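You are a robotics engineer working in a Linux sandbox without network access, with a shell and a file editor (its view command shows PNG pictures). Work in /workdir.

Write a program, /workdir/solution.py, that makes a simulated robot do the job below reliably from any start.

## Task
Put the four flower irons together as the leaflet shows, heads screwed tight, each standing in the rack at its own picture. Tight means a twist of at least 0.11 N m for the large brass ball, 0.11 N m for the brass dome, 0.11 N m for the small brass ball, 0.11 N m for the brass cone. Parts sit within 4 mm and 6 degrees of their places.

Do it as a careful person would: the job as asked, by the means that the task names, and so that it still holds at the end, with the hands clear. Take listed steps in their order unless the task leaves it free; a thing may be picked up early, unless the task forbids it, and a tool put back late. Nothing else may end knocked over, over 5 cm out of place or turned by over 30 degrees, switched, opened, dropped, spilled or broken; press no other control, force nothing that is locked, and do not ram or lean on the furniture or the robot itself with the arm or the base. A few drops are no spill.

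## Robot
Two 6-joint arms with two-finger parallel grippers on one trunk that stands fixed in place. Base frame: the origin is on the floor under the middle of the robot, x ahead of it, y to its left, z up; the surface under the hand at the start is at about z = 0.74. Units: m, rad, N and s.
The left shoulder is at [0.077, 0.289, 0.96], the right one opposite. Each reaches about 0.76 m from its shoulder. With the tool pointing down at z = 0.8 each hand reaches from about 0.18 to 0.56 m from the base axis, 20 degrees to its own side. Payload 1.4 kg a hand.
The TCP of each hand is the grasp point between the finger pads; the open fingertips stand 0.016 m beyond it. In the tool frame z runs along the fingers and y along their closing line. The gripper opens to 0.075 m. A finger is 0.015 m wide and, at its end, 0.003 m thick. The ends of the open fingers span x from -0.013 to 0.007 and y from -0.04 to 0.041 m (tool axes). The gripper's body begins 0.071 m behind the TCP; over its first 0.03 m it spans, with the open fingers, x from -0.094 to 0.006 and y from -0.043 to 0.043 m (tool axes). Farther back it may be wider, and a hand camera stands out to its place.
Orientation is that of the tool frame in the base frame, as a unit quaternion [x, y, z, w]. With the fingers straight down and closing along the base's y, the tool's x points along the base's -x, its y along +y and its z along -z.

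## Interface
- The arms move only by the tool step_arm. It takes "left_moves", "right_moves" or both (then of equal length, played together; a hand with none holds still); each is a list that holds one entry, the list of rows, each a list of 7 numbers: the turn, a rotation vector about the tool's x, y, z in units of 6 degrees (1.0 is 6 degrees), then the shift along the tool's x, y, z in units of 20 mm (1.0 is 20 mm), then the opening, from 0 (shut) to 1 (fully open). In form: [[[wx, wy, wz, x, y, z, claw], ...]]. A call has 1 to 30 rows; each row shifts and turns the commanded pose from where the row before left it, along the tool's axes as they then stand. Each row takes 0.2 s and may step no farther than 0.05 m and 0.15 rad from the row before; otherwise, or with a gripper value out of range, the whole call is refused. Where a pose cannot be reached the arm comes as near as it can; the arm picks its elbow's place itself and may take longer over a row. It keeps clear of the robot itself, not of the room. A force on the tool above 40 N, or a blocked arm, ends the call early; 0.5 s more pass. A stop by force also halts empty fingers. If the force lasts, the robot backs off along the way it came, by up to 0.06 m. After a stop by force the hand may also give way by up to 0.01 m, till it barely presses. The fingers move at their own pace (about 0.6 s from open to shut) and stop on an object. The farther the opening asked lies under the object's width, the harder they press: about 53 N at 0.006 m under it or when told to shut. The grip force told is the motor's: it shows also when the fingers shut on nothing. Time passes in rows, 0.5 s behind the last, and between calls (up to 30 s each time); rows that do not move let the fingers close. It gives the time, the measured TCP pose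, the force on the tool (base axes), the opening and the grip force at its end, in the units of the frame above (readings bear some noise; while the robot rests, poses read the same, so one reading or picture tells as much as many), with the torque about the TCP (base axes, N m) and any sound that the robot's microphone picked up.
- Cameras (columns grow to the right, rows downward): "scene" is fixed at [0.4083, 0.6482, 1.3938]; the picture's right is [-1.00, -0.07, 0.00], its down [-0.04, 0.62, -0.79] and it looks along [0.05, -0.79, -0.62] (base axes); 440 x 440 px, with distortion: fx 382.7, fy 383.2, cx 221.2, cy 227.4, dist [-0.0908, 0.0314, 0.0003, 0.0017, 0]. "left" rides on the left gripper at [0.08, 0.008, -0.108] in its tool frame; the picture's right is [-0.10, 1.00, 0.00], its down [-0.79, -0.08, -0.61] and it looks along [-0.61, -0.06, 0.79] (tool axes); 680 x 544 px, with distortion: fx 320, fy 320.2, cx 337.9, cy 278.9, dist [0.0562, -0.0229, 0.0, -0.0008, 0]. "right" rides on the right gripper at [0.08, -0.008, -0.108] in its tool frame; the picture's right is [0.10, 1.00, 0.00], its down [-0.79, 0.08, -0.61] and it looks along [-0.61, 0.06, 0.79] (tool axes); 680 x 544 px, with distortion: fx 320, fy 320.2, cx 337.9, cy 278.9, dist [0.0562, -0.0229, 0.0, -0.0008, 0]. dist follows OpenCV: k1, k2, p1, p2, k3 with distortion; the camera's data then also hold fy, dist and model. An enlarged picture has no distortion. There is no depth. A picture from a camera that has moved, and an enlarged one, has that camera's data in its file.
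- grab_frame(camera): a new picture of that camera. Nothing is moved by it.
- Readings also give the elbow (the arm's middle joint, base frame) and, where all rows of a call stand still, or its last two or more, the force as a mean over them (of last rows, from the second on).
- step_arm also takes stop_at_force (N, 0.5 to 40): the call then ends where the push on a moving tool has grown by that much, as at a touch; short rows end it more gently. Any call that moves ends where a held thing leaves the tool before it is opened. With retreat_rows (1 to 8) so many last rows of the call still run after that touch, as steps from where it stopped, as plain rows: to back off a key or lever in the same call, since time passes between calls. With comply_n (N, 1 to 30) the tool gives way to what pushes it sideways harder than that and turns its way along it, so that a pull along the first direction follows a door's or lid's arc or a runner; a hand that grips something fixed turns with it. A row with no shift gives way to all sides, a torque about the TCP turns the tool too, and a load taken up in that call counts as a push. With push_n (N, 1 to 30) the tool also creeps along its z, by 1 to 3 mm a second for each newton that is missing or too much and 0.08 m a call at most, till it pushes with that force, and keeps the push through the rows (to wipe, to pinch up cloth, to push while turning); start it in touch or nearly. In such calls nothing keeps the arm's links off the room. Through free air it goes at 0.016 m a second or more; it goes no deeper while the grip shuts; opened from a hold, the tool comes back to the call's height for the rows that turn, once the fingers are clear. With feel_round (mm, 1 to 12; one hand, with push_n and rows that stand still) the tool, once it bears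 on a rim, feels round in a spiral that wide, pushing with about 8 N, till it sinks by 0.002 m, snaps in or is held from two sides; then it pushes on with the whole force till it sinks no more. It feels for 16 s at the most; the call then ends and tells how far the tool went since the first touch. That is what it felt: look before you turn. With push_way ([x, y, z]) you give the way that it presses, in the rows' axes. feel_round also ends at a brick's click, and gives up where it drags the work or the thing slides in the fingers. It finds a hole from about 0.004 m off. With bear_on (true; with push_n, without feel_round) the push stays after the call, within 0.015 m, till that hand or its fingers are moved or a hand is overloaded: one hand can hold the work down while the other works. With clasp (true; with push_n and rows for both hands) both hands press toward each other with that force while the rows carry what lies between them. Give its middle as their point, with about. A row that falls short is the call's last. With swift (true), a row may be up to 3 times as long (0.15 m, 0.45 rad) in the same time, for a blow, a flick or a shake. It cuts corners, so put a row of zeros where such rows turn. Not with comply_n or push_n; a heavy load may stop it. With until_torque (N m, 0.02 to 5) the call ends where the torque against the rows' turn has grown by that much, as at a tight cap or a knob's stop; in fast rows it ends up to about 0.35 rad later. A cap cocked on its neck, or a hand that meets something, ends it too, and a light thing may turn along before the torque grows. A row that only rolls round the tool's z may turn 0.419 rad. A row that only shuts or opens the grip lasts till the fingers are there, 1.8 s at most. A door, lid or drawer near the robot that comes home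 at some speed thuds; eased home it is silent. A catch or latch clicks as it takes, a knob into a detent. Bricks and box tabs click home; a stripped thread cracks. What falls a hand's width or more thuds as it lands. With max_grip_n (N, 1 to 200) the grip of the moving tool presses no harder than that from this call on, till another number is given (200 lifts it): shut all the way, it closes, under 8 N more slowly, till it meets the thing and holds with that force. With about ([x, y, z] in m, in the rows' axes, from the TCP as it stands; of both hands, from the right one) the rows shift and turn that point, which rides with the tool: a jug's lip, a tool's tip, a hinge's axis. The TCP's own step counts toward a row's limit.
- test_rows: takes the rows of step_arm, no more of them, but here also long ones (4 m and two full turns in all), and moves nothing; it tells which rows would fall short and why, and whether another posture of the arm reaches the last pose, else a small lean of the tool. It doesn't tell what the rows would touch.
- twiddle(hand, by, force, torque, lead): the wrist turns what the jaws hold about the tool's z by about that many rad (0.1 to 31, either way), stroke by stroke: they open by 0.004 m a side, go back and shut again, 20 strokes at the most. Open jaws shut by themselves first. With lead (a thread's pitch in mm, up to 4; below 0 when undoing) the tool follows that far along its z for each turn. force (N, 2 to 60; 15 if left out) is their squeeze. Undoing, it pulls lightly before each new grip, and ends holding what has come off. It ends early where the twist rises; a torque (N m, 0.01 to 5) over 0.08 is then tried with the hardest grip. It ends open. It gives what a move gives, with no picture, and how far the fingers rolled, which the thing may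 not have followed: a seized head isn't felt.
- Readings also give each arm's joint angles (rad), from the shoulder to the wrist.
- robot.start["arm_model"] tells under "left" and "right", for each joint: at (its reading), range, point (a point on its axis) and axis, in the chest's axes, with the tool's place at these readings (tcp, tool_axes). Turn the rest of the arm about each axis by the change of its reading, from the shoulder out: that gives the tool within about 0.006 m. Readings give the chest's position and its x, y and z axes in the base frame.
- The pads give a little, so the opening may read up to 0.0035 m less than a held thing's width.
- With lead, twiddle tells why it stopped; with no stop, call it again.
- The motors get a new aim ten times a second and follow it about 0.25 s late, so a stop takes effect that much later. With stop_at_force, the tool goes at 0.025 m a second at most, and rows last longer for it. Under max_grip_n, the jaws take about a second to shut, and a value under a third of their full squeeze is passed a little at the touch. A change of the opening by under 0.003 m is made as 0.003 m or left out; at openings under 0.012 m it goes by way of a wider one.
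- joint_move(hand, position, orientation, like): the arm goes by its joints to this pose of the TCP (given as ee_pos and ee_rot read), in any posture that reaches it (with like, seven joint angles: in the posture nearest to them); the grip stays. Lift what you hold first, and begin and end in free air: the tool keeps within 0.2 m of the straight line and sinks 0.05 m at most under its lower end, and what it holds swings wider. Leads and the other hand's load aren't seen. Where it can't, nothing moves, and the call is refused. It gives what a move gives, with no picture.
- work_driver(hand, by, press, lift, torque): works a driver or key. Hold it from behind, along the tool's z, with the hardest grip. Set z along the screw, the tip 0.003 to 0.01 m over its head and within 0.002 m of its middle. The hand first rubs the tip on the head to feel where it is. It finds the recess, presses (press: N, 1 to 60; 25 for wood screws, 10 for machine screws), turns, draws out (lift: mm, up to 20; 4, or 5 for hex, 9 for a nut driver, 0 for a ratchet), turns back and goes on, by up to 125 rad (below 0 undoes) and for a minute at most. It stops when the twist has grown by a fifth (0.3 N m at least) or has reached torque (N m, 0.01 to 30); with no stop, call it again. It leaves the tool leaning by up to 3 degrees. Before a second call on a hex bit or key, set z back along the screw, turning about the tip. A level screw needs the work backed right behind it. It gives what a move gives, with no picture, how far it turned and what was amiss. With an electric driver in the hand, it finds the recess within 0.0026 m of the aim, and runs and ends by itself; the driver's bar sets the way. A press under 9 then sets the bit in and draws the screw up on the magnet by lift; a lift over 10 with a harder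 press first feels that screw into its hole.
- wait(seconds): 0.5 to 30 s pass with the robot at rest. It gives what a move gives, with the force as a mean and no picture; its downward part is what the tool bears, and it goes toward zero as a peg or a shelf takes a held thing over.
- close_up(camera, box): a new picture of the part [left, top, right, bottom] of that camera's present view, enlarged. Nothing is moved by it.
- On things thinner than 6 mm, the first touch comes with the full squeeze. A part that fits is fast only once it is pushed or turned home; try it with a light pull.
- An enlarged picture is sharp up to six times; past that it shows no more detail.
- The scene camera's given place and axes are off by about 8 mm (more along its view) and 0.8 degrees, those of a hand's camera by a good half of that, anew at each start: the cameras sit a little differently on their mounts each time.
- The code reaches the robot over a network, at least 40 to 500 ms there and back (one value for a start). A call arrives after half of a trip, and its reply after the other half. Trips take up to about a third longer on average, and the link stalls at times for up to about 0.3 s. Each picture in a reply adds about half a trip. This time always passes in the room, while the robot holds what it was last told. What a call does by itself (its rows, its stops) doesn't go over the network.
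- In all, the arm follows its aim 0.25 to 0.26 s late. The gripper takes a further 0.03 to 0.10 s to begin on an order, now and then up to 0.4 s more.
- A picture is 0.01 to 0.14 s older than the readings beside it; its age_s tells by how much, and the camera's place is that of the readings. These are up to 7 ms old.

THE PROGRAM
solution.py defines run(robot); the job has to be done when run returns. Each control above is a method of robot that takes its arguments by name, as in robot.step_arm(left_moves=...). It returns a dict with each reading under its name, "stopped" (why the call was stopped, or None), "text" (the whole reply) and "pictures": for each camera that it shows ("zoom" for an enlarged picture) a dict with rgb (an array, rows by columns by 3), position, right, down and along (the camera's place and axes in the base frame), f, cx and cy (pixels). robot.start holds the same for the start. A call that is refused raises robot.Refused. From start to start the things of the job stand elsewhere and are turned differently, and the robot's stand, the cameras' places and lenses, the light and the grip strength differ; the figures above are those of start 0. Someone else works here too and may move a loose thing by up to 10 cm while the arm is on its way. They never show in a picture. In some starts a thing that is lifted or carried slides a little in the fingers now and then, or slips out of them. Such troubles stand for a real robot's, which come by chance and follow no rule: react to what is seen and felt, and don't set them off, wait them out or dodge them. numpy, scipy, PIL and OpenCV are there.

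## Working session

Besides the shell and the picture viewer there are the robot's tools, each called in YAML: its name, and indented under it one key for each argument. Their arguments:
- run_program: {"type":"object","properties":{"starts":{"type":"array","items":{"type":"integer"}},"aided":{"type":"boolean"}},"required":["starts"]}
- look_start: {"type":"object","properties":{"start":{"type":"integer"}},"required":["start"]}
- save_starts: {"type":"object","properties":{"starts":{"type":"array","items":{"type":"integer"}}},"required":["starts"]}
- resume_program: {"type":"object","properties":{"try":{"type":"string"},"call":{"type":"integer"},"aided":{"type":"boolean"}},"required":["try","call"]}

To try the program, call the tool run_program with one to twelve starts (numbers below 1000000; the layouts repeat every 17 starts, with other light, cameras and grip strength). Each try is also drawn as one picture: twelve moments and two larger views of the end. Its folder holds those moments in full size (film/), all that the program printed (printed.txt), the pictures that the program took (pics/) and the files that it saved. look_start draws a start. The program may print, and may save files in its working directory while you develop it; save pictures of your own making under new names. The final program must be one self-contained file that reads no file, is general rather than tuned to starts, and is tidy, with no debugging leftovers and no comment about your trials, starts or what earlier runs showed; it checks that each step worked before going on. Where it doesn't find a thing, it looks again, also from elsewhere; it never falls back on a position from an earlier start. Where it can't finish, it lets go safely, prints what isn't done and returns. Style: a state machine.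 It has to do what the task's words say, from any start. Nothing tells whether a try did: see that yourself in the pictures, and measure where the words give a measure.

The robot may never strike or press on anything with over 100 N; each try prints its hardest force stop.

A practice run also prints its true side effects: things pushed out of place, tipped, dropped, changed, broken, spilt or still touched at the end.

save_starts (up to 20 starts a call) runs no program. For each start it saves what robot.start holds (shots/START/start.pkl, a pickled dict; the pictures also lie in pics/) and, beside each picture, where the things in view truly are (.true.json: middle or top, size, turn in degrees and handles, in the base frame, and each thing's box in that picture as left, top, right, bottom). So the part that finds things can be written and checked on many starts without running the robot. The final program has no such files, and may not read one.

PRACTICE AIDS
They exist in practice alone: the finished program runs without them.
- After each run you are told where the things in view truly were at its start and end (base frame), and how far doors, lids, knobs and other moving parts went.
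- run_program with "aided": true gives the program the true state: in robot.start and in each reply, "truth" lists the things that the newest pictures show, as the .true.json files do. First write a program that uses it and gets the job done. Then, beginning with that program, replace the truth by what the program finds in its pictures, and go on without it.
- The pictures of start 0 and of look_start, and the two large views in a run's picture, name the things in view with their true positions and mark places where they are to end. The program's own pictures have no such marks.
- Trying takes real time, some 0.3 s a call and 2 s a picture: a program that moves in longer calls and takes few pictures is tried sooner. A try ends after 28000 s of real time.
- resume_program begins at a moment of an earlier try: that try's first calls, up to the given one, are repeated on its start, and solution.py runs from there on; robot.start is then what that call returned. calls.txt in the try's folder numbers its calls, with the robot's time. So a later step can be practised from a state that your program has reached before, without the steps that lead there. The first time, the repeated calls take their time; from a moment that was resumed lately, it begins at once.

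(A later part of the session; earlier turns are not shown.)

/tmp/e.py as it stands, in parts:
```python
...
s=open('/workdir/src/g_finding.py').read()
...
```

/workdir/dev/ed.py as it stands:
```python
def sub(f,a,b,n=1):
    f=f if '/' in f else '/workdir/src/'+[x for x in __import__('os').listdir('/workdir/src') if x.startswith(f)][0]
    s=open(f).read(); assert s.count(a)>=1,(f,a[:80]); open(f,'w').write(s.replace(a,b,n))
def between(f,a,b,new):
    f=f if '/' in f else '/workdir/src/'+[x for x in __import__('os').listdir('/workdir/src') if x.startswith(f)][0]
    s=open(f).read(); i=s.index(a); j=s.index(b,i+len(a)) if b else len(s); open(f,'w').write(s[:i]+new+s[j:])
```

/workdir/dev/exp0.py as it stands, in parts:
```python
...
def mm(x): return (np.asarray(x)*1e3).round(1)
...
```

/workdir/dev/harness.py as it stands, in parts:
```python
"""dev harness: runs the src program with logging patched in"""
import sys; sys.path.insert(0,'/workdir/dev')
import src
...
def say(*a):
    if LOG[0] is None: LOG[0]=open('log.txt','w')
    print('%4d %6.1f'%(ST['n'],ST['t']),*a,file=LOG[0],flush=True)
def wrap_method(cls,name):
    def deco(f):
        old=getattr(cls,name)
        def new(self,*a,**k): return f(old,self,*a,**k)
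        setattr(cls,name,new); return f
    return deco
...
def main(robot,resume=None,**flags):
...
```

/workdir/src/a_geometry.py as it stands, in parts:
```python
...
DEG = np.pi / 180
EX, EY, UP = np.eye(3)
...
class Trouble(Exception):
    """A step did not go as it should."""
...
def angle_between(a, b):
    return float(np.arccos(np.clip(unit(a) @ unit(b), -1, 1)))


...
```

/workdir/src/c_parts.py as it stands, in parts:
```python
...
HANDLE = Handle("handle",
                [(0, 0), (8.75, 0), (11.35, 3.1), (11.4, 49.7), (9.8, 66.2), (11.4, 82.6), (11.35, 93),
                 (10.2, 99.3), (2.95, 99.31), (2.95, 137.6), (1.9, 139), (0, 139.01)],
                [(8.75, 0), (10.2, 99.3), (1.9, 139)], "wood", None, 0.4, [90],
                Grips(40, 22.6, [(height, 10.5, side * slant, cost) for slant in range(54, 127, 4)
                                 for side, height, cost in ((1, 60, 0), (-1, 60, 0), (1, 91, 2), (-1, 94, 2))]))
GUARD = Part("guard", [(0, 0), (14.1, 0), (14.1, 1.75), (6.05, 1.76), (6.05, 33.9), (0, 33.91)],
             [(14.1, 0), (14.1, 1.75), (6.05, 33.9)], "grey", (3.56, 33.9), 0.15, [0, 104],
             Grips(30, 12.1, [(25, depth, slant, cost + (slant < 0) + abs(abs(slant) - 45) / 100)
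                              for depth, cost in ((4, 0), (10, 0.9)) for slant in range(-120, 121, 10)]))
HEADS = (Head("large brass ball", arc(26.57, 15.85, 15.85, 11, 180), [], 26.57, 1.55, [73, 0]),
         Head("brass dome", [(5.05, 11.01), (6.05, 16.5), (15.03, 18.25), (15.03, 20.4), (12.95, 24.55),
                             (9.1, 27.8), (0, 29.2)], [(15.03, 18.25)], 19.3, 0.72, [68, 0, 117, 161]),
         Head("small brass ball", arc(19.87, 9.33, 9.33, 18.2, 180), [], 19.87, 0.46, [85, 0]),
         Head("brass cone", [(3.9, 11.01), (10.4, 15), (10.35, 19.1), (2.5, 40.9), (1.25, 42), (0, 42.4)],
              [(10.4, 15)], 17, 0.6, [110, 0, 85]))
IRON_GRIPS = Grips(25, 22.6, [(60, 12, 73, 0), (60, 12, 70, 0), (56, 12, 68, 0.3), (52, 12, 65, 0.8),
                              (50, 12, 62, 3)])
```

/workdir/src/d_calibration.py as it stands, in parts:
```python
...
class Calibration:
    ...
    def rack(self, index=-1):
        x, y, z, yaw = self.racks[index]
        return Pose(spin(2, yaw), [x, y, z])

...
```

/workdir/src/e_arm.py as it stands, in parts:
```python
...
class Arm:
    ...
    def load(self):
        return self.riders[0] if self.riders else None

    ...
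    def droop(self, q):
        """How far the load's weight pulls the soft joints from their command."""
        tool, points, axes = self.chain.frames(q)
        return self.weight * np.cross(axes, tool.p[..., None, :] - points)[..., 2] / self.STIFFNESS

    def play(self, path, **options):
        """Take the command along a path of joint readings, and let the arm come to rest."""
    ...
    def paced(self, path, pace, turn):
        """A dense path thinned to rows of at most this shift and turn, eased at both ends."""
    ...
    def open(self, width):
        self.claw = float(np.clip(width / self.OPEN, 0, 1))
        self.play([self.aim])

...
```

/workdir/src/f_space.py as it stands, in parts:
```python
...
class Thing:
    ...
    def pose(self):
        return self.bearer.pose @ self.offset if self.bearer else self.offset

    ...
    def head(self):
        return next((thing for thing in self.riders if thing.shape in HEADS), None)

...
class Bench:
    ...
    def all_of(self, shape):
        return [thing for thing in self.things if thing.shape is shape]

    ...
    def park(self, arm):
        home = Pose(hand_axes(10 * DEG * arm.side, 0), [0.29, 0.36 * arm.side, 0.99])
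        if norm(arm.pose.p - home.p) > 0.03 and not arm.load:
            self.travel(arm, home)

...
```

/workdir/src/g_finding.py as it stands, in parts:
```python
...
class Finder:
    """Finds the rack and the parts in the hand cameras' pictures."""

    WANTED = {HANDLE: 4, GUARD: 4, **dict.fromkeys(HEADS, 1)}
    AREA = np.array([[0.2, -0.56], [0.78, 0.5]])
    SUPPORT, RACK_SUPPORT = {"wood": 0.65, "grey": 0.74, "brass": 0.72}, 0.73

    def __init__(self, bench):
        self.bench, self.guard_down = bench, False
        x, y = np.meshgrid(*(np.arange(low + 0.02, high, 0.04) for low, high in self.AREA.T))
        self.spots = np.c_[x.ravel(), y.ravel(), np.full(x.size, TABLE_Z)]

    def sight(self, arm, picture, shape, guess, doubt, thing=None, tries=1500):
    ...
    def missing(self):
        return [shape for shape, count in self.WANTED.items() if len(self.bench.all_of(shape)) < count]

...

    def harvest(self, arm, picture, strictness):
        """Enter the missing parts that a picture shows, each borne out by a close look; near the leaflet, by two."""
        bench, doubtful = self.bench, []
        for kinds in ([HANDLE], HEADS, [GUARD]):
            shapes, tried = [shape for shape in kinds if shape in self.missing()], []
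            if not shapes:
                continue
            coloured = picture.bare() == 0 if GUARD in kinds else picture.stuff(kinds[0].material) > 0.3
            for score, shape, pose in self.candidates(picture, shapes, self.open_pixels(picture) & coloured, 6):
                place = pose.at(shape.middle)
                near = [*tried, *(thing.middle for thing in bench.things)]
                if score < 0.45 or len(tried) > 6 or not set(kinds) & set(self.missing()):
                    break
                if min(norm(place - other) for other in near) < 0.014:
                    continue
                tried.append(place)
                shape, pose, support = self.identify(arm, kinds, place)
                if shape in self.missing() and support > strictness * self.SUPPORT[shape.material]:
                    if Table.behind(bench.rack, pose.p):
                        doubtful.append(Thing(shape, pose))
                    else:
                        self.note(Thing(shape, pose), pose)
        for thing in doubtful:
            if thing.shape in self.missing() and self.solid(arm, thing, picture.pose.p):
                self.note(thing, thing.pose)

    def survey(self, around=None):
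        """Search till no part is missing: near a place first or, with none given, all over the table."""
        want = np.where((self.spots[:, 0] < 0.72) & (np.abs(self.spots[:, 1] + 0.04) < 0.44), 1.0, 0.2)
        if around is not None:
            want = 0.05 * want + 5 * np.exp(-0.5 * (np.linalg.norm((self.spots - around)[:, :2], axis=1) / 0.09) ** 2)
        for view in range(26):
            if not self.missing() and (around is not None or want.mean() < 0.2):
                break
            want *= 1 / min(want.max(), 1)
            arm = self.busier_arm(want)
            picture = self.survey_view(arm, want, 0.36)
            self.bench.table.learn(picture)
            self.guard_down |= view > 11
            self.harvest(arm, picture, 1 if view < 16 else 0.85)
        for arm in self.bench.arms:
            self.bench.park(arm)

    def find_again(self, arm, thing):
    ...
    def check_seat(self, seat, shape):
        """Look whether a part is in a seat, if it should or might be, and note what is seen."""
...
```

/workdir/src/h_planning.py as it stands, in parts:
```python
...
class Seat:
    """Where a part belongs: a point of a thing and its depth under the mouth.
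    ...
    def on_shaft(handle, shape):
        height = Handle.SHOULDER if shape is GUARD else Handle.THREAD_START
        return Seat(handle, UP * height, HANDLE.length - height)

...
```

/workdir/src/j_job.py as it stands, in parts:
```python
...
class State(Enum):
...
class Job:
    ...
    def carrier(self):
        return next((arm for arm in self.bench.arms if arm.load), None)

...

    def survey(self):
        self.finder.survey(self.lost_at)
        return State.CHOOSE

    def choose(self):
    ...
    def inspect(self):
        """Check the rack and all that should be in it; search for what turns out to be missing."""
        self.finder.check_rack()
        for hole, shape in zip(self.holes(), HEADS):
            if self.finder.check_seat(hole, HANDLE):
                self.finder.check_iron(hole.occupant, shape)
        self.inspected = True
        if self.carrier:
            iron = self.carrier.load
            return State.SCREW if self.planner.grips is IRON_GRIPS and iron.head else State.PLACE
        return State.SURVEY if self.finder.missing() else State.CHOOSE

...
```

View /workdir/m1.png

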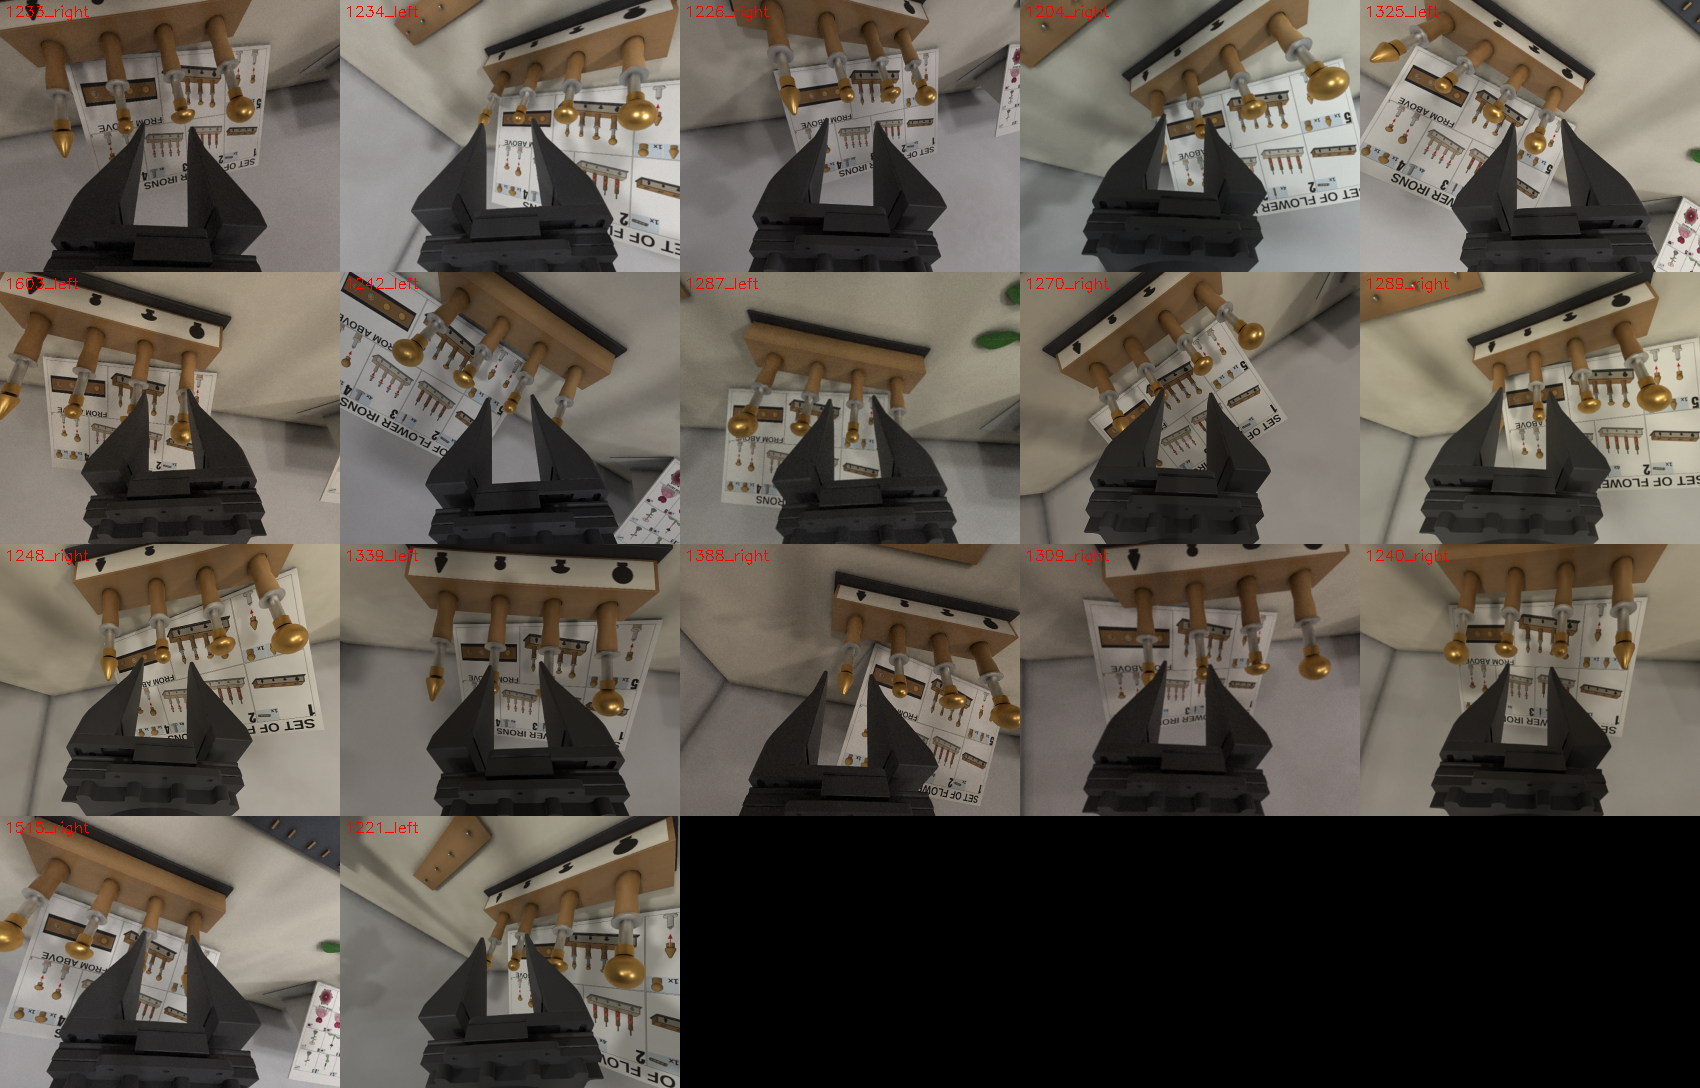

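```bash
cd /workdir; grep -h "TROUBLE" runs/03[3-6]_*/log.txt | cut -c1-200; echo; grep -n "left the tool\|no longer between\|leaves the tool" runs/036_start28/log.txt | head -3; n=$(grep -n "TROUBLE" runs/036_start28/log.txt | sed -n 2p | cut -d: -f1); sed -n "$((n-14)),$((n+6))p" runs/036_start28/log.txt | cut -c1-260; grep "STATE" runs/036_start28/log.txt | tail -22 | cut -c1-100
```

```text
  40   60.8 TROUBLE the left camera sees too little of the rack [('calibrate', 97), ('calibrate', 145)]
  84  124.2 TROUBLE the left camera sees too little of the rack [('calibrate', 97), ('calibrate', 145)]
 116  195.3 TROUBLE the rack is not to be found [('calibrate', 93), ('locate_rack', 103)]
 158  256.9 TROUBLE the left camera sees too little of the rack [('calibrate', 97), ('calibrate', 145)]
 189  326.4 TROUBLE the rack is not to be found [('calibrate', 93), ('locate_rack', 103)]
 221  387.3 TROUBLE the rack is not to be found [('calibrate', 93), ('locate_rack', 103)]
 385  671.2 TROUBLE the guard does not find its seat [('place', 160), ('mount', 98), ('lead_in', 90)]
 621 1152.4 TROUBLE stopped in row 14 (right hand): the held thing left the tool; the commanded pose is now the measured one [('screw', 149), ('run', 241), ('turn_tight', 218), ('swing', 178), ('follo
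 666 1240.5 TROUBLE stopped in row 17 (right hand): the held thing left the tool; the commanded pose is now the measured one [('screw', 149), ('run', 241), ('turn_tight', 218), ('swing', 178), ('follo
 697 1302.8 TROUBLE stopped in row 16 (right hand): the held thing left the tool; the commanded pose is now the measured one [('screw', 149), ('run', 241), ('turn_tight', 218), ('swing', 178), ('follo
 740 1392.0 TROUBLE stopped in row 20 (right hand): the held thing left the tool; the commanded pose is now the measured one [('screw', 149), ('run', 241), ('turn_tight', 218), ('swing', 178), ('follo
 750 1417.9 TROUBLE the left hand fell short [('recover', 181), ('withdraw', 118), ('glide', 139), ('follow', 134), ('play', 100)]
1225 2234.0 TROUBLE the handle does not find its seat [('place', 157), ('mount', 98), ('lead_in', 90)]
1324 2350.1 TROUBLE the handle does not find its seat [('place', 157), ('mount', 98), ('lead_in', 90)]
 523 1023.2 TROUBLE stopped in row 1 (right hand): the held thing left the tool; the commanded pose is now the measured one [('screw', 146), ('run', 250), ('turn_tight', 230), ('stroke', 216), ('swing
 543 1053.0 TROUBLE the right hand cannot reach there [('screw', 146), ('run', 241), ('travel', 245), ('readings_for', 131)]
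 558 1073.1 TROUBLE the right hand cannot reach there [('screw', 146), ('run', 241), ('travel', 245), ('readings_for', 131)]
 575 1104.2 TROUBLE the right hand cannot reach there [('screw', 146), ('run', 241), ('travel', 245), ('readings_for', 131)]
 590 1123.3 TROUBLE the right hand cannot reach there [('screw', 146), ('run', 241), ('travel', 245), ('readings_for', 131)]
 380  665.1 TROUBLE the hand does not get at the large brass ball [('pick', 143)]
 408  745.7 TROUBLE the hand does not get at the large brass ball [('pick', 143)]
 434  806.9 TROUBLE the hand does not get at the large brass ball [('pick', 143)]
 462  876.9 TROUBLE the hand does not get at the large brass ball [('pick', 143)]
 488  939.0 TROUBLE the hand does not get at the large brass ball [('pick', 143)]
 734 1446.0 TROUBLE no grip brings the small brass ball to its seat [('pick', 125)]
 771 1501.0 TROUBLE no grip brings the small brass ball to its seat [('pick', 125)]
 781 1512.5 TROUBLE the cameras do not see the large brass ball at its seat [('inspect', 165), ('check_iron', 353), ('measure', 325)]
 825 1584.7 TROUBLE no grip brings the small brass ball to its seat [('pick', 125)]
 836 1598.4 TROUBLE the cameras do not see the large brass ball at its seat [('inspect', 165), ('check_iron', 353), ('measure', 325)]
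 275  503.0 TROUBLE stopped in row 7 (right hand): the held thing left the tool; the commanded pose is now the measured one [('place', 157), ('mount', 111), ('travel', 248), ('sweep', 126), ('play', 9
 104  158.3 TROUBLE the fingers missed the handle [('pick', 140), ('grasp', 24)]
 469  726.8 TROUBLE the large brass ball is not in its seat [('place', 157), ('mount', 124)]
 262  416.4 TROUBLE the guard is no longer where it lay [('pick', 131)]
 384  587.4 TROUBLE the guard does not come over its seat [('place', 157), ('mount', 125), ('lead_in', 89), ('line_up', 83)]
1037 1782.8 TROUBLE stopped in row 11 (right hand): the held thing left the tool; the commanded pose is now the measured one [('place', 157), ('mount', 122), ('travel', 250), ('sweep', 126), ('play', 
 414  742.8 TROUBLE the part is not to be found [('choose', 113)]
 465  840.3 TROUBLE the large brass ball is no longer where it lay [('pick', 131)]
 540  993.5 TROUBLE the part is not to be found [('choose', 113)]
 616 1139.0 TROUBLE the part is not to be found [('choose', 113)]
 693 1295.8 TROUBLE the part is not to be found [('choose', 113)]

1640:1037 1782.8   # step_arm ['stopped in row 11 (right hand): the held thing left the tool; the commanded pose is now the measured one']
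1641:1037 1782.8 TROUBLE stopped in row 11 (right hand): the held thing left the tool; the commanded pose is now the measured one [('place', 157), ('mount', 122), ('travel', 250), ('sweep', 126), ('play', 96)]
1031 1771.8     nudge r want [-0.6 -4.6  1.3 -0.1  0.4 -0.3] got [-0.1 -1.7  0.4 -0.1  0.1  0.1] F [-0.5  1.1 -0.5]
1032 1772.8     nudge r want [-0.5 -2.9  0.9 -0.   0.2 -0.4] got [-1.3 -3.  -0.  -0.1  0.5 -0.2] F [-1.5  1.4  0.5]
1032 1772.8    settle r [-0.6 -4.6  1.3 -0.1  0.4 -0.3] -> [ 0.7  0.1  0.9  0.1 -0.2 -0.2] F [-1.5  1.4  0.5] T [ 0.01 -0.03 -0.01] w 35.0
1033 1774.5    shut r 30 got 29.0 F [ 0.  -0.4 -0.6] T [-0.02 -0.04 -0.03] w 19.8
1033 1774.5  > lift
1034 1777.3     glide r want [ 0.  0. 22.  0.  0.  0.] miss [-1.  -2.6  4.2 -0.2  0.3 -0.2] F [ 1.   0.3 -2.3]
1035 1778.6     nudge r want [-1.  -2.6  4.2 -0.2  0.3 -0.2] got [-1.5 -0.2  3.9 -0.2  0.4  0. ] F [-0.4  0.4 -0.9]
1035 1778.6    settle r [-1.  -2.6  4.2 -0.2  0.3 -0.2] -> [ 0.5 -2.4  0.4 -0.  -0.1 -0.2] F [-0.4  0.4 -0.9] T [-0.02 -0.02 -0.02] w 19.8
1036 1778.6     fit#585 r brass cone sup 0.87 seen 0.77 [-1.1 -0.7 -1.3 -0.4  0.8 -0.4]
1036 1778.6    in hand foot [-16.   -0.1  12.2] slant 79.4 side 0.4
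1036 1778.6 STATE place | setting the brass cone on | real 1871
1036 1778.6   leaving right cost 4.0 brass cone mid [ 512.9 -231.9  770.7] tilt 110 head -147 tool [573.3 -82.7 907.9] tilt 79 az 92 place None
1036 1778.6  > mount
1037 1782.8   # step_arm ['stopped in row 11 (right hand): the held thing left the tool; the commanded pose is now the measured one']
1037 1782.8 TROUBLE stopped in row 11 (right hand): the held thing left the tool; the commanded pose is now the measured one [('place', 157), ('mount', 122), ('travel', 250), ('sweep', 126), ('play', 96)]
1037 1782.8 STATE recover | setting the brass cone on | real 1874
1039 1784.5  > withdraw
1041 1786.7    shut r 30 got 35.3 F [ 0.   0.  -0.3] T [-0.01  0.01  0.  ] w 0.0
1041 1786.7  > withdraw
1042 1787.9 STATE inspect | setting the brass cone on | real 1876
1042 1787.9  > check_rack
 817 1373.4 STATE pick | setting the small brass ball on | real 1429
 829 1395.0 STATE place | setting the small brass ball on | real 1441
 849 1425.6 STATE choose | setting the small brass ball on | real 1473
 851 1435.5 STATE pick | screwing the small brass ball tight | real 1476
 860 1453.7 STATE screw | screwing the small brass ball tight | real 1493
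 992 1710.2 STATE place | screwing the small brass ball tight | real 1805
1024 1752.1 STATE choose | screwing the small brass ball tight | real 1859
1026 1762.7 STATE pick | setting the brass cone on | real 1863
1036 1778.6 STATE place | setting the brass cone on | real 1871
1037 1782.8 STATE recover | setting the brass cone on | real 1874
1042 1787.9 STATE inspect | setting the brass cone on | real 1876
1069 1813.5 STATE survey | setting the brass cone on | real 1901
1074 1824.5 STATE choose | setting the brass cone on | real 1906
1074 1824.5 STATE pick | setting the brass cone on | real 1907
1084 1840.7 STATE place | setting the brass cone on | real 1916
1100 1862.5 STATE choose | setting the brass cone on | real 1940
1102 1870.8 STATE pick | screwing the brass cone tight | real 1943
1113 1889.9 STATE screw | screwing the brass cone tight | real 1958
1241 2143.5 STATE place | screwing the brass cone tight | real 2259
1266 2176.9 STATE choose | screwing the brass cone tight | real 2304
1268 2186.1 STATE inspect | screwing the brass cone tight | real 2307
1295 2210.5 STATE choose | screwing the brass cone tight | real 2333
```

```bash
cd /workdir; cp solution.py dev/solution_037.py; cat > /tmp/e2.py <<'EOF'
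import sys; sys.path.insert(0,'/workdir/dev')
from ed import *
sub('g','''    AREA = np.array(''','''    GROUPS = ([HANDLE], HEADS, [GUARD])
    AREA = np.array(''')
sub('g','''    def harvest(self, arm, picture, strictness):''','''    def harvest(self, arm, picture, groups, strictness):''')
sub('g','''        for kinds in ([HANDLE], HEADS, [GUARD]):
''','''        for kinds in groups:
''')
sub('g','''    def survey(self, around=None):
        """Search till no part is missing: near a place first or, with none given, all over the table."""
''','''    def survey(self, around, groups=GROUPS):
        """Search till no part of these groups is missing: near a place first or, with none, all over the table."""
''')
sub('g','''            if not self.missing() and (around is not None or want.mean() < 0.2):
                break
''','''            complete = not any(shape in kinds for kinds in groups for shape in self.missing())
            if complete and (around is not None or want.mean() < 0.2):
                break
''')
sub('g','''            self.guard_down |= view > 11
            self.harvest(arm, picture, 1 if view < 16 else 0.85)
        for arm in self.bench.arms:
            self.bench.park(arm)
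''','''            self.guard_down |= view > 11 or around is not None
            self.harvest(arm, picture, groups, 1 if view < 16 else 0.85)
        for arm in self.bench.arms:
            self.bench.park(arm)

    def find_iron(self, around):
        """Search for the handle of an iron that fell, and look what has stayed on its shaft."""
        self.survey(around, [[HANDLE]])
        for handle in self.bench.all_of(HANDLE):
            if not handle.bearer and self.check_seat(Seat.on_shaft(handle, GUARD), GUARD):
                any(self.check_seat(Seat.on_shaft(handle, shape), shape) for shape in HEADS)
''')
sub('j','''    def survey(self):
''','''    def survey(self):
        if self.bench.rack.riders and {HANDLE, GUARD} <= set(self.finder.missing()):
            self.finder.find_iron(self.lost_at)
''')
sub('j','''            iron = self.carrier.load
            return State.SCREW if self.planner.grips is IRON_GRIPS and iron.head else State.PLACE
''','''            head = self.carrier.load.head
            topped = head and self.finder.check_seat(Seat.on_shaft(head.bearer, head.shape), head.shape)
            return State.SCREW if self.planner.grips is IRON_GRIPS and topped else State.PLACE
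''')
EOF
python3 /tmp/e2.py
cat > dev/drill.py <<'EOF'
"""recovery drill (aided practice only): lets go of a carried thing on purpose, part way along a carry"""
from harness import *
D={'todo':[],'rng':None}
@wrap_method(Arm,'sweep')
def _(old,s,corners):
    job=ST['job']; key=None
    if s.load:
        key=job.step+('|back' if s.load.head and s.load.head.tight else '')
    if key in D['todo']:
        D['todo'].remove(key)
        cs=np.r_[[s.aim],corners+s.droop(corners)]
        path=np.concatenate([s.paced(np.linspace(a,b,40),0.025,0.10) for a,b in zip(cs,cs[1:])])
        k=max(1,int(len(path)*D['rng'].uniform(0.15,0.95)))
        s.play(path[:k]); say('DRILL drop',key,'at',mm(s.load.middle),'tilt %.0f'%(angle_between(s.load.pose.axis,UP)/DEG))
        s.open(s.width+0.008); raise Trouble('drill: dropped')
    return old(s,corners)
def plan(robot,kinds):
    rng=D['rng']=np.random.default_rng(int(abs(robot.start['left_ee_pos'][1]*1e4)+abs(robot.start['right_ee_pos'][0]*1e7)+int(robot.start['pictures']['left']['rgb'].sum())%1000))
    for k in kinds:
        h=HEADS[rng.integers(4)].name
        D['todo'].append({'handle':'handle for the '+h,'guard':'guard for the '+h,'head':'setting the %s on'%h,'iron':'screwing the %s tight'%h+('|back' if rng.random()<0.5 else '')}[k])
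    say('DRILL plan',D['todo'])
EOF
cat > solution.py <<'EOF'
import sys; sys.path.insert(0,'/workdir/dev')
from drill import *
def run(robot):
    plan(robot,['handle','guard','head','iron'])
    last=[None,0]
    def stop(s,n):
        return n=='recover' and s.setbacks[s.step]>=4
    main(robot,stop=stop)
EOF
python3 -c "import solution"; sed -n '/def survey(self, around/,/def find_again/p' src/g_finding.py
```

```text
    def survey(self, around, groups=GROUPS):
        """Search till no part of these groups is missing: near a place first or, with none, all over the table."""
        want = np.where((self.spots[:, 0] < 0.72) & (np.abs(self.spots[:, 1] + 0.04) < 0.44), 1.0, 0.2)
        if around is not None:
            want = 0.05 * want + 5 * np.exp(-0.5 * (np.linalg.norm((self.spots - around)[:, :2], axis=1) / 0.09) ** 2)
        for view in range(26):
            complete = not any(shape in kinds for kinds in groups for shape in self.missing())
            if complete and (around is not None or want.mean() < 0.2):
                break
            want *= 1 / min(want.max(), 1)
            arm = self.busier_arm(want)
            picture = self.survey_view(arm, want, 0.36)
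            self.bench.table.learn(picture)
            self.guard_down |= view > 11 or around is not None
            self.harvest(arm, picture, groups, 1 if view < 16 else 0.85)
        for arm in self.bench.arms:
            self.bench.park(arm)

    def find_iron(self, around):
        """Search for the handle of an iron that fell, and look what has stayed on its shaft."""
        self.survey(around, [[HANDLE]])
        for handle in self.bench.all_of(HANDLE):
            if not handle.bearer and self.check_seat(Seat.on_shaft(handle, GUARD), GUARD):
                any(self.check_seat(Seat.on_shaft(handle, shape), shape) for shape in HEADS)

    def find_again(self, arm, thing):
```

run_program:
  starts: [51,52,53,54,55,56,57,58]
  aided: true

```text
start 51: the program ran to its end; ended at 478 s after 310 calls; force stops 0; side effects: none; picture: runs/039_start51/film.png
truly, at the start (base frame, m): iron rack middle [0.597, -0.013, 0.764], turned -89.0 degrees; iron handle middle [0.459, 0.218, 0.757], turned -102.0 degrees; heat guard middle [0.338, -0.24, 0.757], turned 10.0 degrees; iron handle middle [0.448, 0.164, 0.757], turned -102.0 degrees; heat guard middle [0.622, -0.266, 0.757], turned -33.0 degrees; iron handle middle [0.438, 0.113, 0.757], turned -102.0 degrees; heat guard middle [0.601, -0.37, 0.757], turned 88.0 degrees; iron handle middle [0.427, 0.059, 0.757], turned -102.0 degrees; heat guard middle [0.493, -0.368, 0.757], turned 124.0 degrees; large brass ball middle [0.434, -0.181, 0.762], turned 20.0 degrees; brass dome middle [0.505, -0.037, 0.755], turned 98.0 degrees; small brass ball middle [0.349, -0.168, 0.749], turned 114.0 degrees; brass cone middle [0.4, -0.013, 0.749], turned -152.0 degrees; peg board middle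 [0.435, -0.178, 0.748], turned -84.0 degrees; handle rest middle [0.422, 0.143, 0.745], turned -102.0 degrees; stem sleeve middle [0.364, 0.35, 0.759], turned -90.0 degrees
truly, at the end (base frame, m): iron rack middle [0.597, -0.013, 0.764], turned -89.0 degrees; iron handle middle [0.6, -0.119, 0.822], turned -139.0 degrees; iron handle middle [0.598, -0.048, 0.822], turned -106.0 degrees; heat guard middle [0.622, -0.266, 0.757], turned -33.0 degrees; iron handle middle [0.53, -0.018, 0.775], turned -118.0 degrees; heat guard middle [0.601, -0.37, 0.757], turned 88.0 degrees; iron handle middle [0.596, 0.092, 0.822], turned -166.0 degrees; heat guard middle [0.493, -0.368, 0.757], turned 124.0 degrees; large brass ball middle [0.434, -0.181, 0.762], turned 20.0 degrees; brass dome middle [0.505, -0.037, 0.755], turned 98.0 degrees; brass cone middle [0.396, -0.007, 0.749], turned 151.0 degrees; handle rest middle [0.422, 0.142, 0.745], turned -102.0 degrees; peg board middle [0.435, -0.178, 0.748], turned -84.0 degrees; stem sleeve middle [0.364, 0.35, 0.759], turned -90.0 degrees; leaflet middle [0.786, 0.056, 0.873], turned -97.0 degrees; small parts board middle [0.364, 0.475, 0.747], turned -90.0 degrees
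handle for the brass dome: the fingers do not get round the handle
handle for the brass dome: drill: dropped
handle for the brass dome: the handle is no longer where it lay
handle for the brass dome: the handle is no longer where it lay

start 52: the program ran to its end; ended at 2064 s after 1207 calls; force stops 0; side effects: none; picture: runs/039_start52/film.png
truly, at the start (base frame, m): iron rack middle [0.507, 0.149, 0.764], turned -48.0 degrees; iron handle middle [0.231, 0.224, 0.757], turned -53.0 degrees; heat guard middle [0.607, -0.074, 0.757], turned 16.0 degrees; iron handle middle [0.264, 0.18, 0.757], turned -53.0 degrees; heat guard middle [0.423, 0.083, 0.757], turned -153.0 degrees; iron handle middle [0.295, 0.139, 0.757], turned -53.0 degrees; heat guard middle [0.459, 0.023, 0.757], turned -116.0 degrees; iron handle middle [0.329, 0.095, 0.757], turned -53.0 degrees; heat guard middle [0.705, -0.127, 0.757], turned 109.0 degrees; large brass ball middle [0.558, -0.229, 0.754], turned 51.0 degrees; brass dome middle [0.471, -0.131, 0.755], turned -108.0 degrees; small brass ball middle [0.601, -0.323, 0.749], turned -92.0 degrees; brass cone middle [0.375, 0.012, 0.749], turned 8.0 degrees; handle rest middle [0.263, 0.147, 0.745], turned -53.0 degrees; leaf sprig middle [0.144, 0.363, 0.746], turned -45.0 degrees; leaf sprig middle [0.191, 0.41, 0.746], turned -45.0 degrees
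truly, at the end (base frame, m): iron rack middle [0.507, 0.149, 0.764], turned -48.0 degrees; iron handle middle [0.483, 0.175, 0.822], turned -96.0 degrees; heat guard middle [0.483, 0.176, 0.869], turned 3.0 degrees; iron handle middle [0.531, 0.123, 0.822], turned -105.0 degrees; heat guard middle [0.436, 0.229, 0.869], turned -109.0 degrees; iron handle middle [0.436, 0.228, 0.822], turned -121.0 degrees; heat guard middle [0.577, 0.072, 0.869], turned 25.0 degrees; iron handle middle [0.577, 0.072, 0.822], turned -119.0 degrees; heat guard middle [0.531, 0.124, 0.869], turned 111.0 degrees; large brass ball middle [0.436, 0.228, 0.907], turned 176.0 degrees; brass dome middle [0.483, 0.175, 0.901], turned -89.0 degrees; small brass ball middle [0.531, 0.123, 0.901], turned 157.0 degrees; brass cone middle [0.662, 0.052, 0.749], turned 22.0 degrees; leaf sprig middle [0.191, 0.41, 0.746], turned -45.0 degrees; leaf sprig middle [0.144, 0.363, 0.746], turned -45.0 degrees; handle rest middle [0.263, 0.146, 0.745], turned -53.0 degrees
handle for the brass cone: drill: dropped
guard for the large brass ball: drill: dropped
setting the brass cone on: drill: dropped
setting the brass cone on: no grip brings the brass cone to its seat
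setting the brass cone on: no grip brings the brass cone to its seat
setting the brass cone on: no grip brings the brass cone to its seat

start 53: the program ran to its end; ended at 1853 s after 1295 calls; force stops 0; side effects: none; picture: runs/039_start53/film.png
truly, at the start (base frame, m): iron rack middle [0.6, -0.061, 0.764], turned -99.0 degrees; iron handle middle [0.449, 0.218, 0.757], turned -96.0 degrees; heat guard middle [0.328, -0.191, 0.757], turned -119.0 degrees; iron handle middle [0.443, 0.163, 0.757], turned -96.0 degrees; heat guard middle [0.321, 0.048, 0.757], turned -167.0 degrees; iron handle middle [0.438, 0.112, 0.757], turned -96.0 degrees; heat guard middle [0.378, -0.043, 0.757], turned 42.0 degrees; iron handle middle [0.433, 0.057, 0.757], turned -96.0 degrees; heat guard middle [0.564, -0.284, 0.757], turned -65.0 degrees; large brass ball middle [0.383, -0.11, 0.754], turned 135.0 degrees; brass dome middle [0.529, -0.44, 0.755], turned -28.0 degrees; small brass ball middle [0.37, -0.217, 0.749], turned -161.0 degrees; brass cone middle [0.455, -0.004, 0.749], turned -17.0 degrees; handle rest middle [0.42, 0.14, 0.745], turned -96.0 degrees; stem sleeve middle [0.364, 0.35, 0.759], turned -90.0 degrees; peg board middle [0.468, -0.21, 0.748], turned -90.0 degrees
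truly, at the end (base frame, m): iron rack middle [0.6, -0.061, 0.764], turned -99.0 degrees; iron handle middle [0.86, 0.541, 0.754], turned -130.0 degrees; heat guard middle [0.328, -0.191, 0.757], turned -119.0 degrees; heat guard middle [0.321, 0.048, 0.757], turned -167.0 degrees; iron handle middle [0.607, -0.026, 0.822], turned -118.0 degrees; heat guard middle [0.378, -0.043, 0.757], turned 42.0 degrees; iron handle middle [0.595, -0.095, 0.822], turned -127.0 degrees; heat guard middle [0.564, -0.284, 0.757], turned -65.0 degrees; large brass ball middle [0.383, -0.11, 0.754], turned 135.0 degrees; brass dome middle [0.529, -0.44, 0.755], turned -28.0 degrees; small brass ball middle [0.37, -0.217, 0.749], turned -161.0 degrees; brass cone middle [0.455, -0.004, 0.749], turned -17.0 degrees; stem sleeve middle [0.364, 0.35, 0.759], turned -90.0 degrees; flower heart middle [0.364, 0.4, 0.756], turned -90.0 degrees; calyx middle [0.364, 0.45, 0.754], turned -90.0 degrees; stem sleeve middle [0.364, 0.5, 0.759], turned -90.0 degrees
handle for the small brass ball: drill: dropped
handle for the small brass ball: the cameras do not see the handle at its seat
handle for the brass dome: the handle is no longer where it lay
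handle for the large brass ball: the part is not to be found
handle for the large brass ball: the part is not to be found
handle for the large brass ball: the part is not to be found
handle for the large brass ball: the part is not to be found

start 54: the program ran to its end; ended at 374 s after 214 calls; force stops 0; side effects: iron handle2 on the floor; iron cradle is still touched; picture: runs/039_start54/film.png
truly, at the start (base frame, m): iron rack middle [0.563, -0.016, 0.764], turned -86.0 degrees; iron handle middle [0.377, 0.276, 0.757], turned -76.0 degrees; heat guard middle [0.411, 0.02, 0.757], turned -171.0 degrees; iron handle middle [0.39, 0.223, 0.757], turned -76.0 degrees; heat guard middle [0.267, 0.128, 0.757], turned -63.0 degrees; iron handle middle [0.403, 0.173, 0.757], turned -76.0 degrees; heat guard middle [0.308, -0.354, 0.757], turned -25.0 degrees; iron handle middle [0.416, 0.119, 0.757], turned -76.0 degrees; heat guard middle [0.548, -0.217, 0.757], turned 147.0 degrees; large brass ball middle [0.471, -0.07, 0.754], turned 70.0 degrees; brass dome middle [0.318, -0.284, 0.755], turned -65.0 degrees; small brass ball middle [0.282, -0.178, 0.749], turned -158.0 degrees; brass cone middle [0.294, -0.04, 0.749], turned 43.0 degrees; peg board middle [0.418, -0.16, 0.748], turned -90.0 degrees; handle rest middle [0.376, 0.193, 0.745], turned -76.0 degrees; stem sleeve middle [0.314, 0.4, 0.759], turned -90.0 degrees
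truly, at the end (base frame, m): iron rack middle [0.563, -0.016, 0.764], turned -86.0 degrees; iron handle middle [0.57, -0.121, 0.822], turned -128.0 degrees; heat guard middle [0.411, 0.02, 0.757], turned -171.0 degrees; iron handle middle [0.566, -0.051, 0.822], turned -122.0 degrees; heat guard middle [0.267, 0.128, 0.757], turned -63.0 degrees; iron handle middle [0.134, 0.133, 0.011], turned -123.0 degrees; heat guard middle [0.308, -0.354, 0.757], turned -25.0 degrees; iron handle middle [0.416, 0.119, 0.757], turned -76.0 degrees; heat guard middle [0.548, -0.217, 0.757], turned 147.0 degrees; large brass ball middle [0.471, -0.07, 0.754], turned 70.0 degrees; brass dome middle [0.318, -0.284, 0.755], turned -65.0 degrees; small brass ball middle [0.282, -0.178, 0.749], turned -158.0 degrees; brass cone middle [0.294, -0.04, 0.749], turned 43.0 degrees; handle rest middle [0.376, 0.193, 0.745], turned -76.0 degrees; peg board middle [0.418, -0.16, 0.748], turned -90.0 degrees; stem sleeve middle [0.314, 0.4, 0.759], turned -90.0 degrees
handle for the brass dome: drill: dropped
handle for the brass dome: the left hand cannot reach there
handle for the brass dome: the fingers missed the handle

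start 55: the program ran to its end; ended at 901 s after 557 calls; force stops 0; side effects: none; picture: runs/039_start55/film.png
truly, at the start (base frame, m): iron rack middle [0.561, 0.019, 0.764], turned -89.0 degrees; iron handle middle [0.379, 0.311, 0.757], turned -90.0 degrees; heat guard middle [0.481, 0.16, 0.757], turned 179.0 degrees; iron handle middle [0.379, 0.256, 0.757], turned -90.0 degrees; heat guard middle [0.276, 0.232, 0.757], turned 79.0 degrees; iron handle middle [0.379, 0.204, 0.757], turned -90.0 degrees; heat guard middle [0.34, -0.104, 0.757], turned -177.0 degrees; iron handle middle [0.379, 0.149, 0.757], turned -90.0 degrees; heat guard middle [0.295, -0.28, 0.757], turned 15.0 degrees; large brass ball middle [0.528, 0.243, 0.754], turned -31.0 degrees; brass dome middle [0.488, -0.107, 0.754], turned -41.0 degrees; small brass ball middle [0.421, 0.035, 0.749], turned -95.0 degrees; brass cone middle [0.572, -0.291, 0.749], turned -57.0 degrees; handle rest middle [0.358, 0.23, 0.745], turned -90.0 degrees; peg board middle [0.418, -0.11, 0.748], turned -90.0 degrees; stem sleeve middle [0.314, 0.45, 0.759], turned -90.0 degrees
truly, at the end (base frame, m): iron rack middle [0.561, 0.019, 0.764], turned -89.0 degrees; iron handle middle [0.563, -0.086, 0.822], turned -128.0 degrees; heat guard middle [0.562, -0.086, 0.869], turned 178.0 degrees; iron handle middle [0.562, -0.016, 0.822], turned -115.0 degrees; heat guard middle [0.519, 0.28, 0.749], turned 100.0 degrees; iron handle middle [0.56, 0.054, 0.822], turned -111.0 degrees; heat guard middle [0.558, 0.124, 0.869], turned -148.0 degrees; iron handle middle [0.558, 0.124, 0.822], turned -83.0 degrees; heat guard middle [0.559, 0.054, 0.869], turned 94.0 degrees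; large brass ball middle [0.528, 0.243, 0.754], turned -31.0 degrees; brass dome middle [0.488, -0.107, 0.754], turned -41.0 degrees; small brass ball middle [0.421, 0.035, 0.749], turned -95.0 degrees; brass cone middle [0.572, -0.291, 0.749], turned -57.0 degrees; handle rest middle [0.358, 0.23, 0.745], turned -90.0 degrees; stem sleeve middle [0.314, 0.45, 0.759], turned -90.0 degrees; leaf sprig middle [0.459, 0.505, 0.746], turned -90.0 degrees
handle for the brass dome: drill: dropped
guard for the small brass ball: drill: dropped
guard for the small brass ball: no grip brings the guard to its seat
guard for the small brass ball: stopped in row 7 (left hand): the held thing left the tool; the commanded pose is now the measured one

start 56: the program ran to its end; ended at 1410 s after 845 calls; force stops 0; side effects: none; picture: runs/039_start56/film.png
truly, at the start (base frame, m): iron rack middle [0.546, 0.019, 0.764], turned -96.0 degrees; iron handle middle [0.379, 0.261, 0.757], turned -90.0 degrees; heat guard middle [0.322, -0.009, 0.757], turned -101.0 degrees; iron handle middle [0.379, 0.206, 0.757], turned -90.0 degrees; heat guard middle [0.306, -0.152, 0.757], turned -71.0 degrees; iron handle middle [0.379, 0.154, 0.757], turned -90.0 degrees; heat guard middle [0.328, -0.265, 0.757], turned 95.0 degrees; iron handle middle [0.379, 0.099, 0.757], turned -90.0 degrees; heat guard middle [0.264, -0.038, 0.757], turned 162.0 degrees; large brass ball middle [0.393, 0.008, 0.754], turned -175.0 degrees; brass dome middle [0.299, -0.096, 0.755], turned 32.0 degrees; small brass ball middle [0.41, -0.18, 0.757], turned -146.0 degrees; brass cone middle [0.586, -0.216, 0.749], turned 179.0 degrees; handle rest middle [0.358, 0.18,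 0.745], turned -90.0 degrees; peg board middle [0.409, -0.163, 0.748], turned -94.0 degrees; stem sleeve middle [0.314, 0.4, 0.759], turned -90.0 degrees
truly, at the end (base frame, m): iron rack middle [0.546, 0.019, 0.764], turned -96.0 degrees; iron handle middle [0.535, -0.086, 0.822], turned -132.0 degrees; heat guard middle [0.322, -0.009, 0.757], turned -101.0 degrees; iron handle middle [0.542, -0.017, 0.822], turned -107.0 degrees; heat guard middle [0.306, -0.152, 0.757], turned -71.0 degrees; iron handle middle [0.542, 0.026, 0.799], turned 76.0 degrees; heat guard middle [0.328, -0.265, 0.757], turned 95.0 degrees; iron handle middle [0.557, 0.123, 0.822], turned -140.0 degrees; heat guard middle [0.264, -0.038, 0.757], turned 162.0 degrees; large brass ball middle [0.393, 0.008, 0.754], turned -175.0 degrees; brass dome middle [0.299, -0.096, 0.755], turned 32.0 degrees; small brass ball middle [0.41, -0.18, 0.757], turned -146.0 degrees; brass cone middle [0.586, -0.216, 0.749], turned 179.0 degrees; stem sleeve middle [0.314, 0.4, 0.759], turned -90.0 degrees; leaf sprig middle [0.393, 0.455, 0.746], turned -90.0 degrees; small parts board middle [0.314, 0.525, 0.747], turned -90.0 degrees
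handle for the brass dome: drill: dropped
handle for the brass dome: the part is not to be found
handle for the brass dome: the handle is no longer where it lay
handle for the brass dome: the part is not to be found

start 57: the program ran to its end; ended at 791 s after 536 calls; force stops 0; side effects: none; picture: runs/039_start57/film.png
truly, at the start (base frame, m): iron rack middle [0.502, 0.065, 0.764], turned 91.0 degrees; iron handle middle [0.293, 0.278, 0.757], turned -77.0 degrees; heat guard middle [0.4, -0.016, 0.757], turned -3.0 degrees; iron handle middle [0.305, 0.224, 0.757], turned -78.0 degrees; heat guard middle [0.288, -0.274, 0.757], turned 84.0 degrees; iron handle middle [0.316, 0.173, 0.757], turned -78.0 degrees; heat guard middle [0.257, -0.153, 0.757], turned 107.0 degrees; iron handle middle [0.328, 0.12, 0.757], turned -78.0 degrees; heat guard middle [0.279, -0.076, 0.757], turned -115.0 degrees; large brass ball middle [0.488, -0.129, 0.754], turned -23.0 degrees; brass dome middle [0.288, -0.372, 0.755], turned 67.0 degrees; small brass ball middle [0.229, -0.087, 0.749], turned -160.0 degrees; brass cone middle [0.307, -0.074, 0.749], turned 140.0 degrees; peg board middle [0.374, -0.21, 0.748], turned -83.0 degrees; handle rest middle [0.29, 0.194, 0.745], turned -78.0 degrees; stem sleeve middle [0.264, 0.4, 0.759], turned -90.0 degrees
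truly, at the end (base frame, m): iron rack middle [0.502, 0.065, 0.764], turned 91.0 degrees; iron handle middle [0.503, 0.031, 0.822], turned -33.0 degrees; heat guard middle [0.5, 0.171, 0.869], turned 22.0 degrees; iron handle middle [0.504, -0.039, 0.822], turned -118.0 degrees; heat guard middle [0.503, 0.031, 0.869], turned 128.0 degrees; iron handle middle [0.5, 0.171, 0.822], turned -129.0 degrees; heat guard middle [0.501, 0.101, 0.869], turned 165.0 degrees; iron handle middle [0.501, 0.1, 0.822], turned -70.0 degrees; heat guard middle [0.311, -0.106, 0.757], turned 99.0 degrees; large brass ball middle [0.5, -0.154, 0.754], turned -61.0 degrees; brass dome middle [0.288, -0.372, 0.755], turned 67.0 degrees; small brass ball middle [0.229, -0.087, 0.749], turned -160.0 degrees; brass cone middle [0.311, -0.066, 0.749], turned -139.0 degrees; peg board middle [0.374, -0.21, 0.748], turned -83.0 degrees; handle rest middle [0.29, 0.192, 0.745], turned -78.0 degrees; leaflet middle [0.689, -0.087, 0.873], turned -91.0 degrees
handle for the large brass ball: drill: dropped
guard for the large brass ball: drill: dropped
guard for the large brass ball: stopped in row 9 (right hand): the held thing left the tool; the commanded pose is now the measured one
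guard for the large brass ball: the guard is no longer where it lay
guard for the large brass ball: the guard is no longer where it lay

start 58: the program ran to its end; ended at 2426 s after 1429 calls; force stops 0; side effects: none; picture: runs/039_start58/film.png
truly, at the start (base frame, m): iron rack middle [0.496, 0.168, 0.764], turned 75.0 degrees; iron handle middle [0.317, 0.32, 0.757], turned -86.0 degrees; heat guard middle [0.549, -0.313, 0.757], turned -10.0 degrees; iron handle middle [0.321, 0.265, 0.757], turned -86.0 degrees; heat guard middle [0.25, -0.168, 0.757], turned 40.0 degrees; iron handle middle [0.324, 0.213, 0.757], turned -86.0 degrees; heat guard middle [0.48, -0.038, 0.757], turned -17.0 degrees; iron handle middle [0.328, 0.158, 0.757], turned -86.0 degrees; heat guard middle [0.441, -0.182, 0.757], turned 84.0 degrees; large brass ball middle [0.557, -0.063, 0.754], turned -173.0 degrees; brass dome middle [0.393, -0.346, 0.755], turned 83.0 degrees; small brass ball middle [0.286, -0.091, 0.749], turned 97.0 degrees; brass cone middle [0.49, -0.121, 0.749], turned -106.0 degrees; handle rest middle [0.301, 0.238, 0.745], turned -86.0 degrees; stem sleeve middle [0.264, 0.4, 0.759], turned -90.0 degrees; flower heart middle [0.264, 0.45, 0.756], turned -90.0 degrees
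truly, at the end (base frame, m): iron rack middle [0.496, 0.168, 0.764], turned 75.0 degrees; iron handle middle [0.522, 0.27, 0.822], turned -113.0 degrees; heat guard middle [0.487, 0.133, 0.869], turned 4.0 degrees; iron handle middle [0.487, 0.134, 0.822], turned -119.0 degrees; heat guard middle [0.469, 0.067, 0.869], turned 152.0 degrees; iron handle middle [0.469, 0.066, 0.822], turned -119.0 degrees; heat guard middle [0.523, 0.269, 0.869], turned 64.0 degrees; iron handle middle [0.505, 0.201, 0.822], turned 159.0 degrees; heat guard middle [0.505, 0.201, 0.869], turned 12.0 degrees; large brass ball middle [0.469, 0.066, 0.907], turned -163.0 degrees; brass dome middle [0.487, 0.134, 0.901], turned 172.0 degrees; small brass ball middle [0.505, 0.201, 0.901], turned 111.0 degrees; brass cone middle [0.522, 0.27, 0.907], turned -127.0 degrees; stem sleeve middle [0.264, 0.4, 0.759], turned -90.0 degrees; flower heart middle [0.264, 0.45, 0.756], turned -90.0 degrees; leaf sprig middle [0.343, 0.455, 0.746], turned -90.0 degrees
handle for the brass dome: drill: dropped
guard for the small brass ball: drill: dropped
setting the small brass ball on: drill: dropped
screwing the small brass ball tight: drill: dropped
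All four irons stand in the rack.
```

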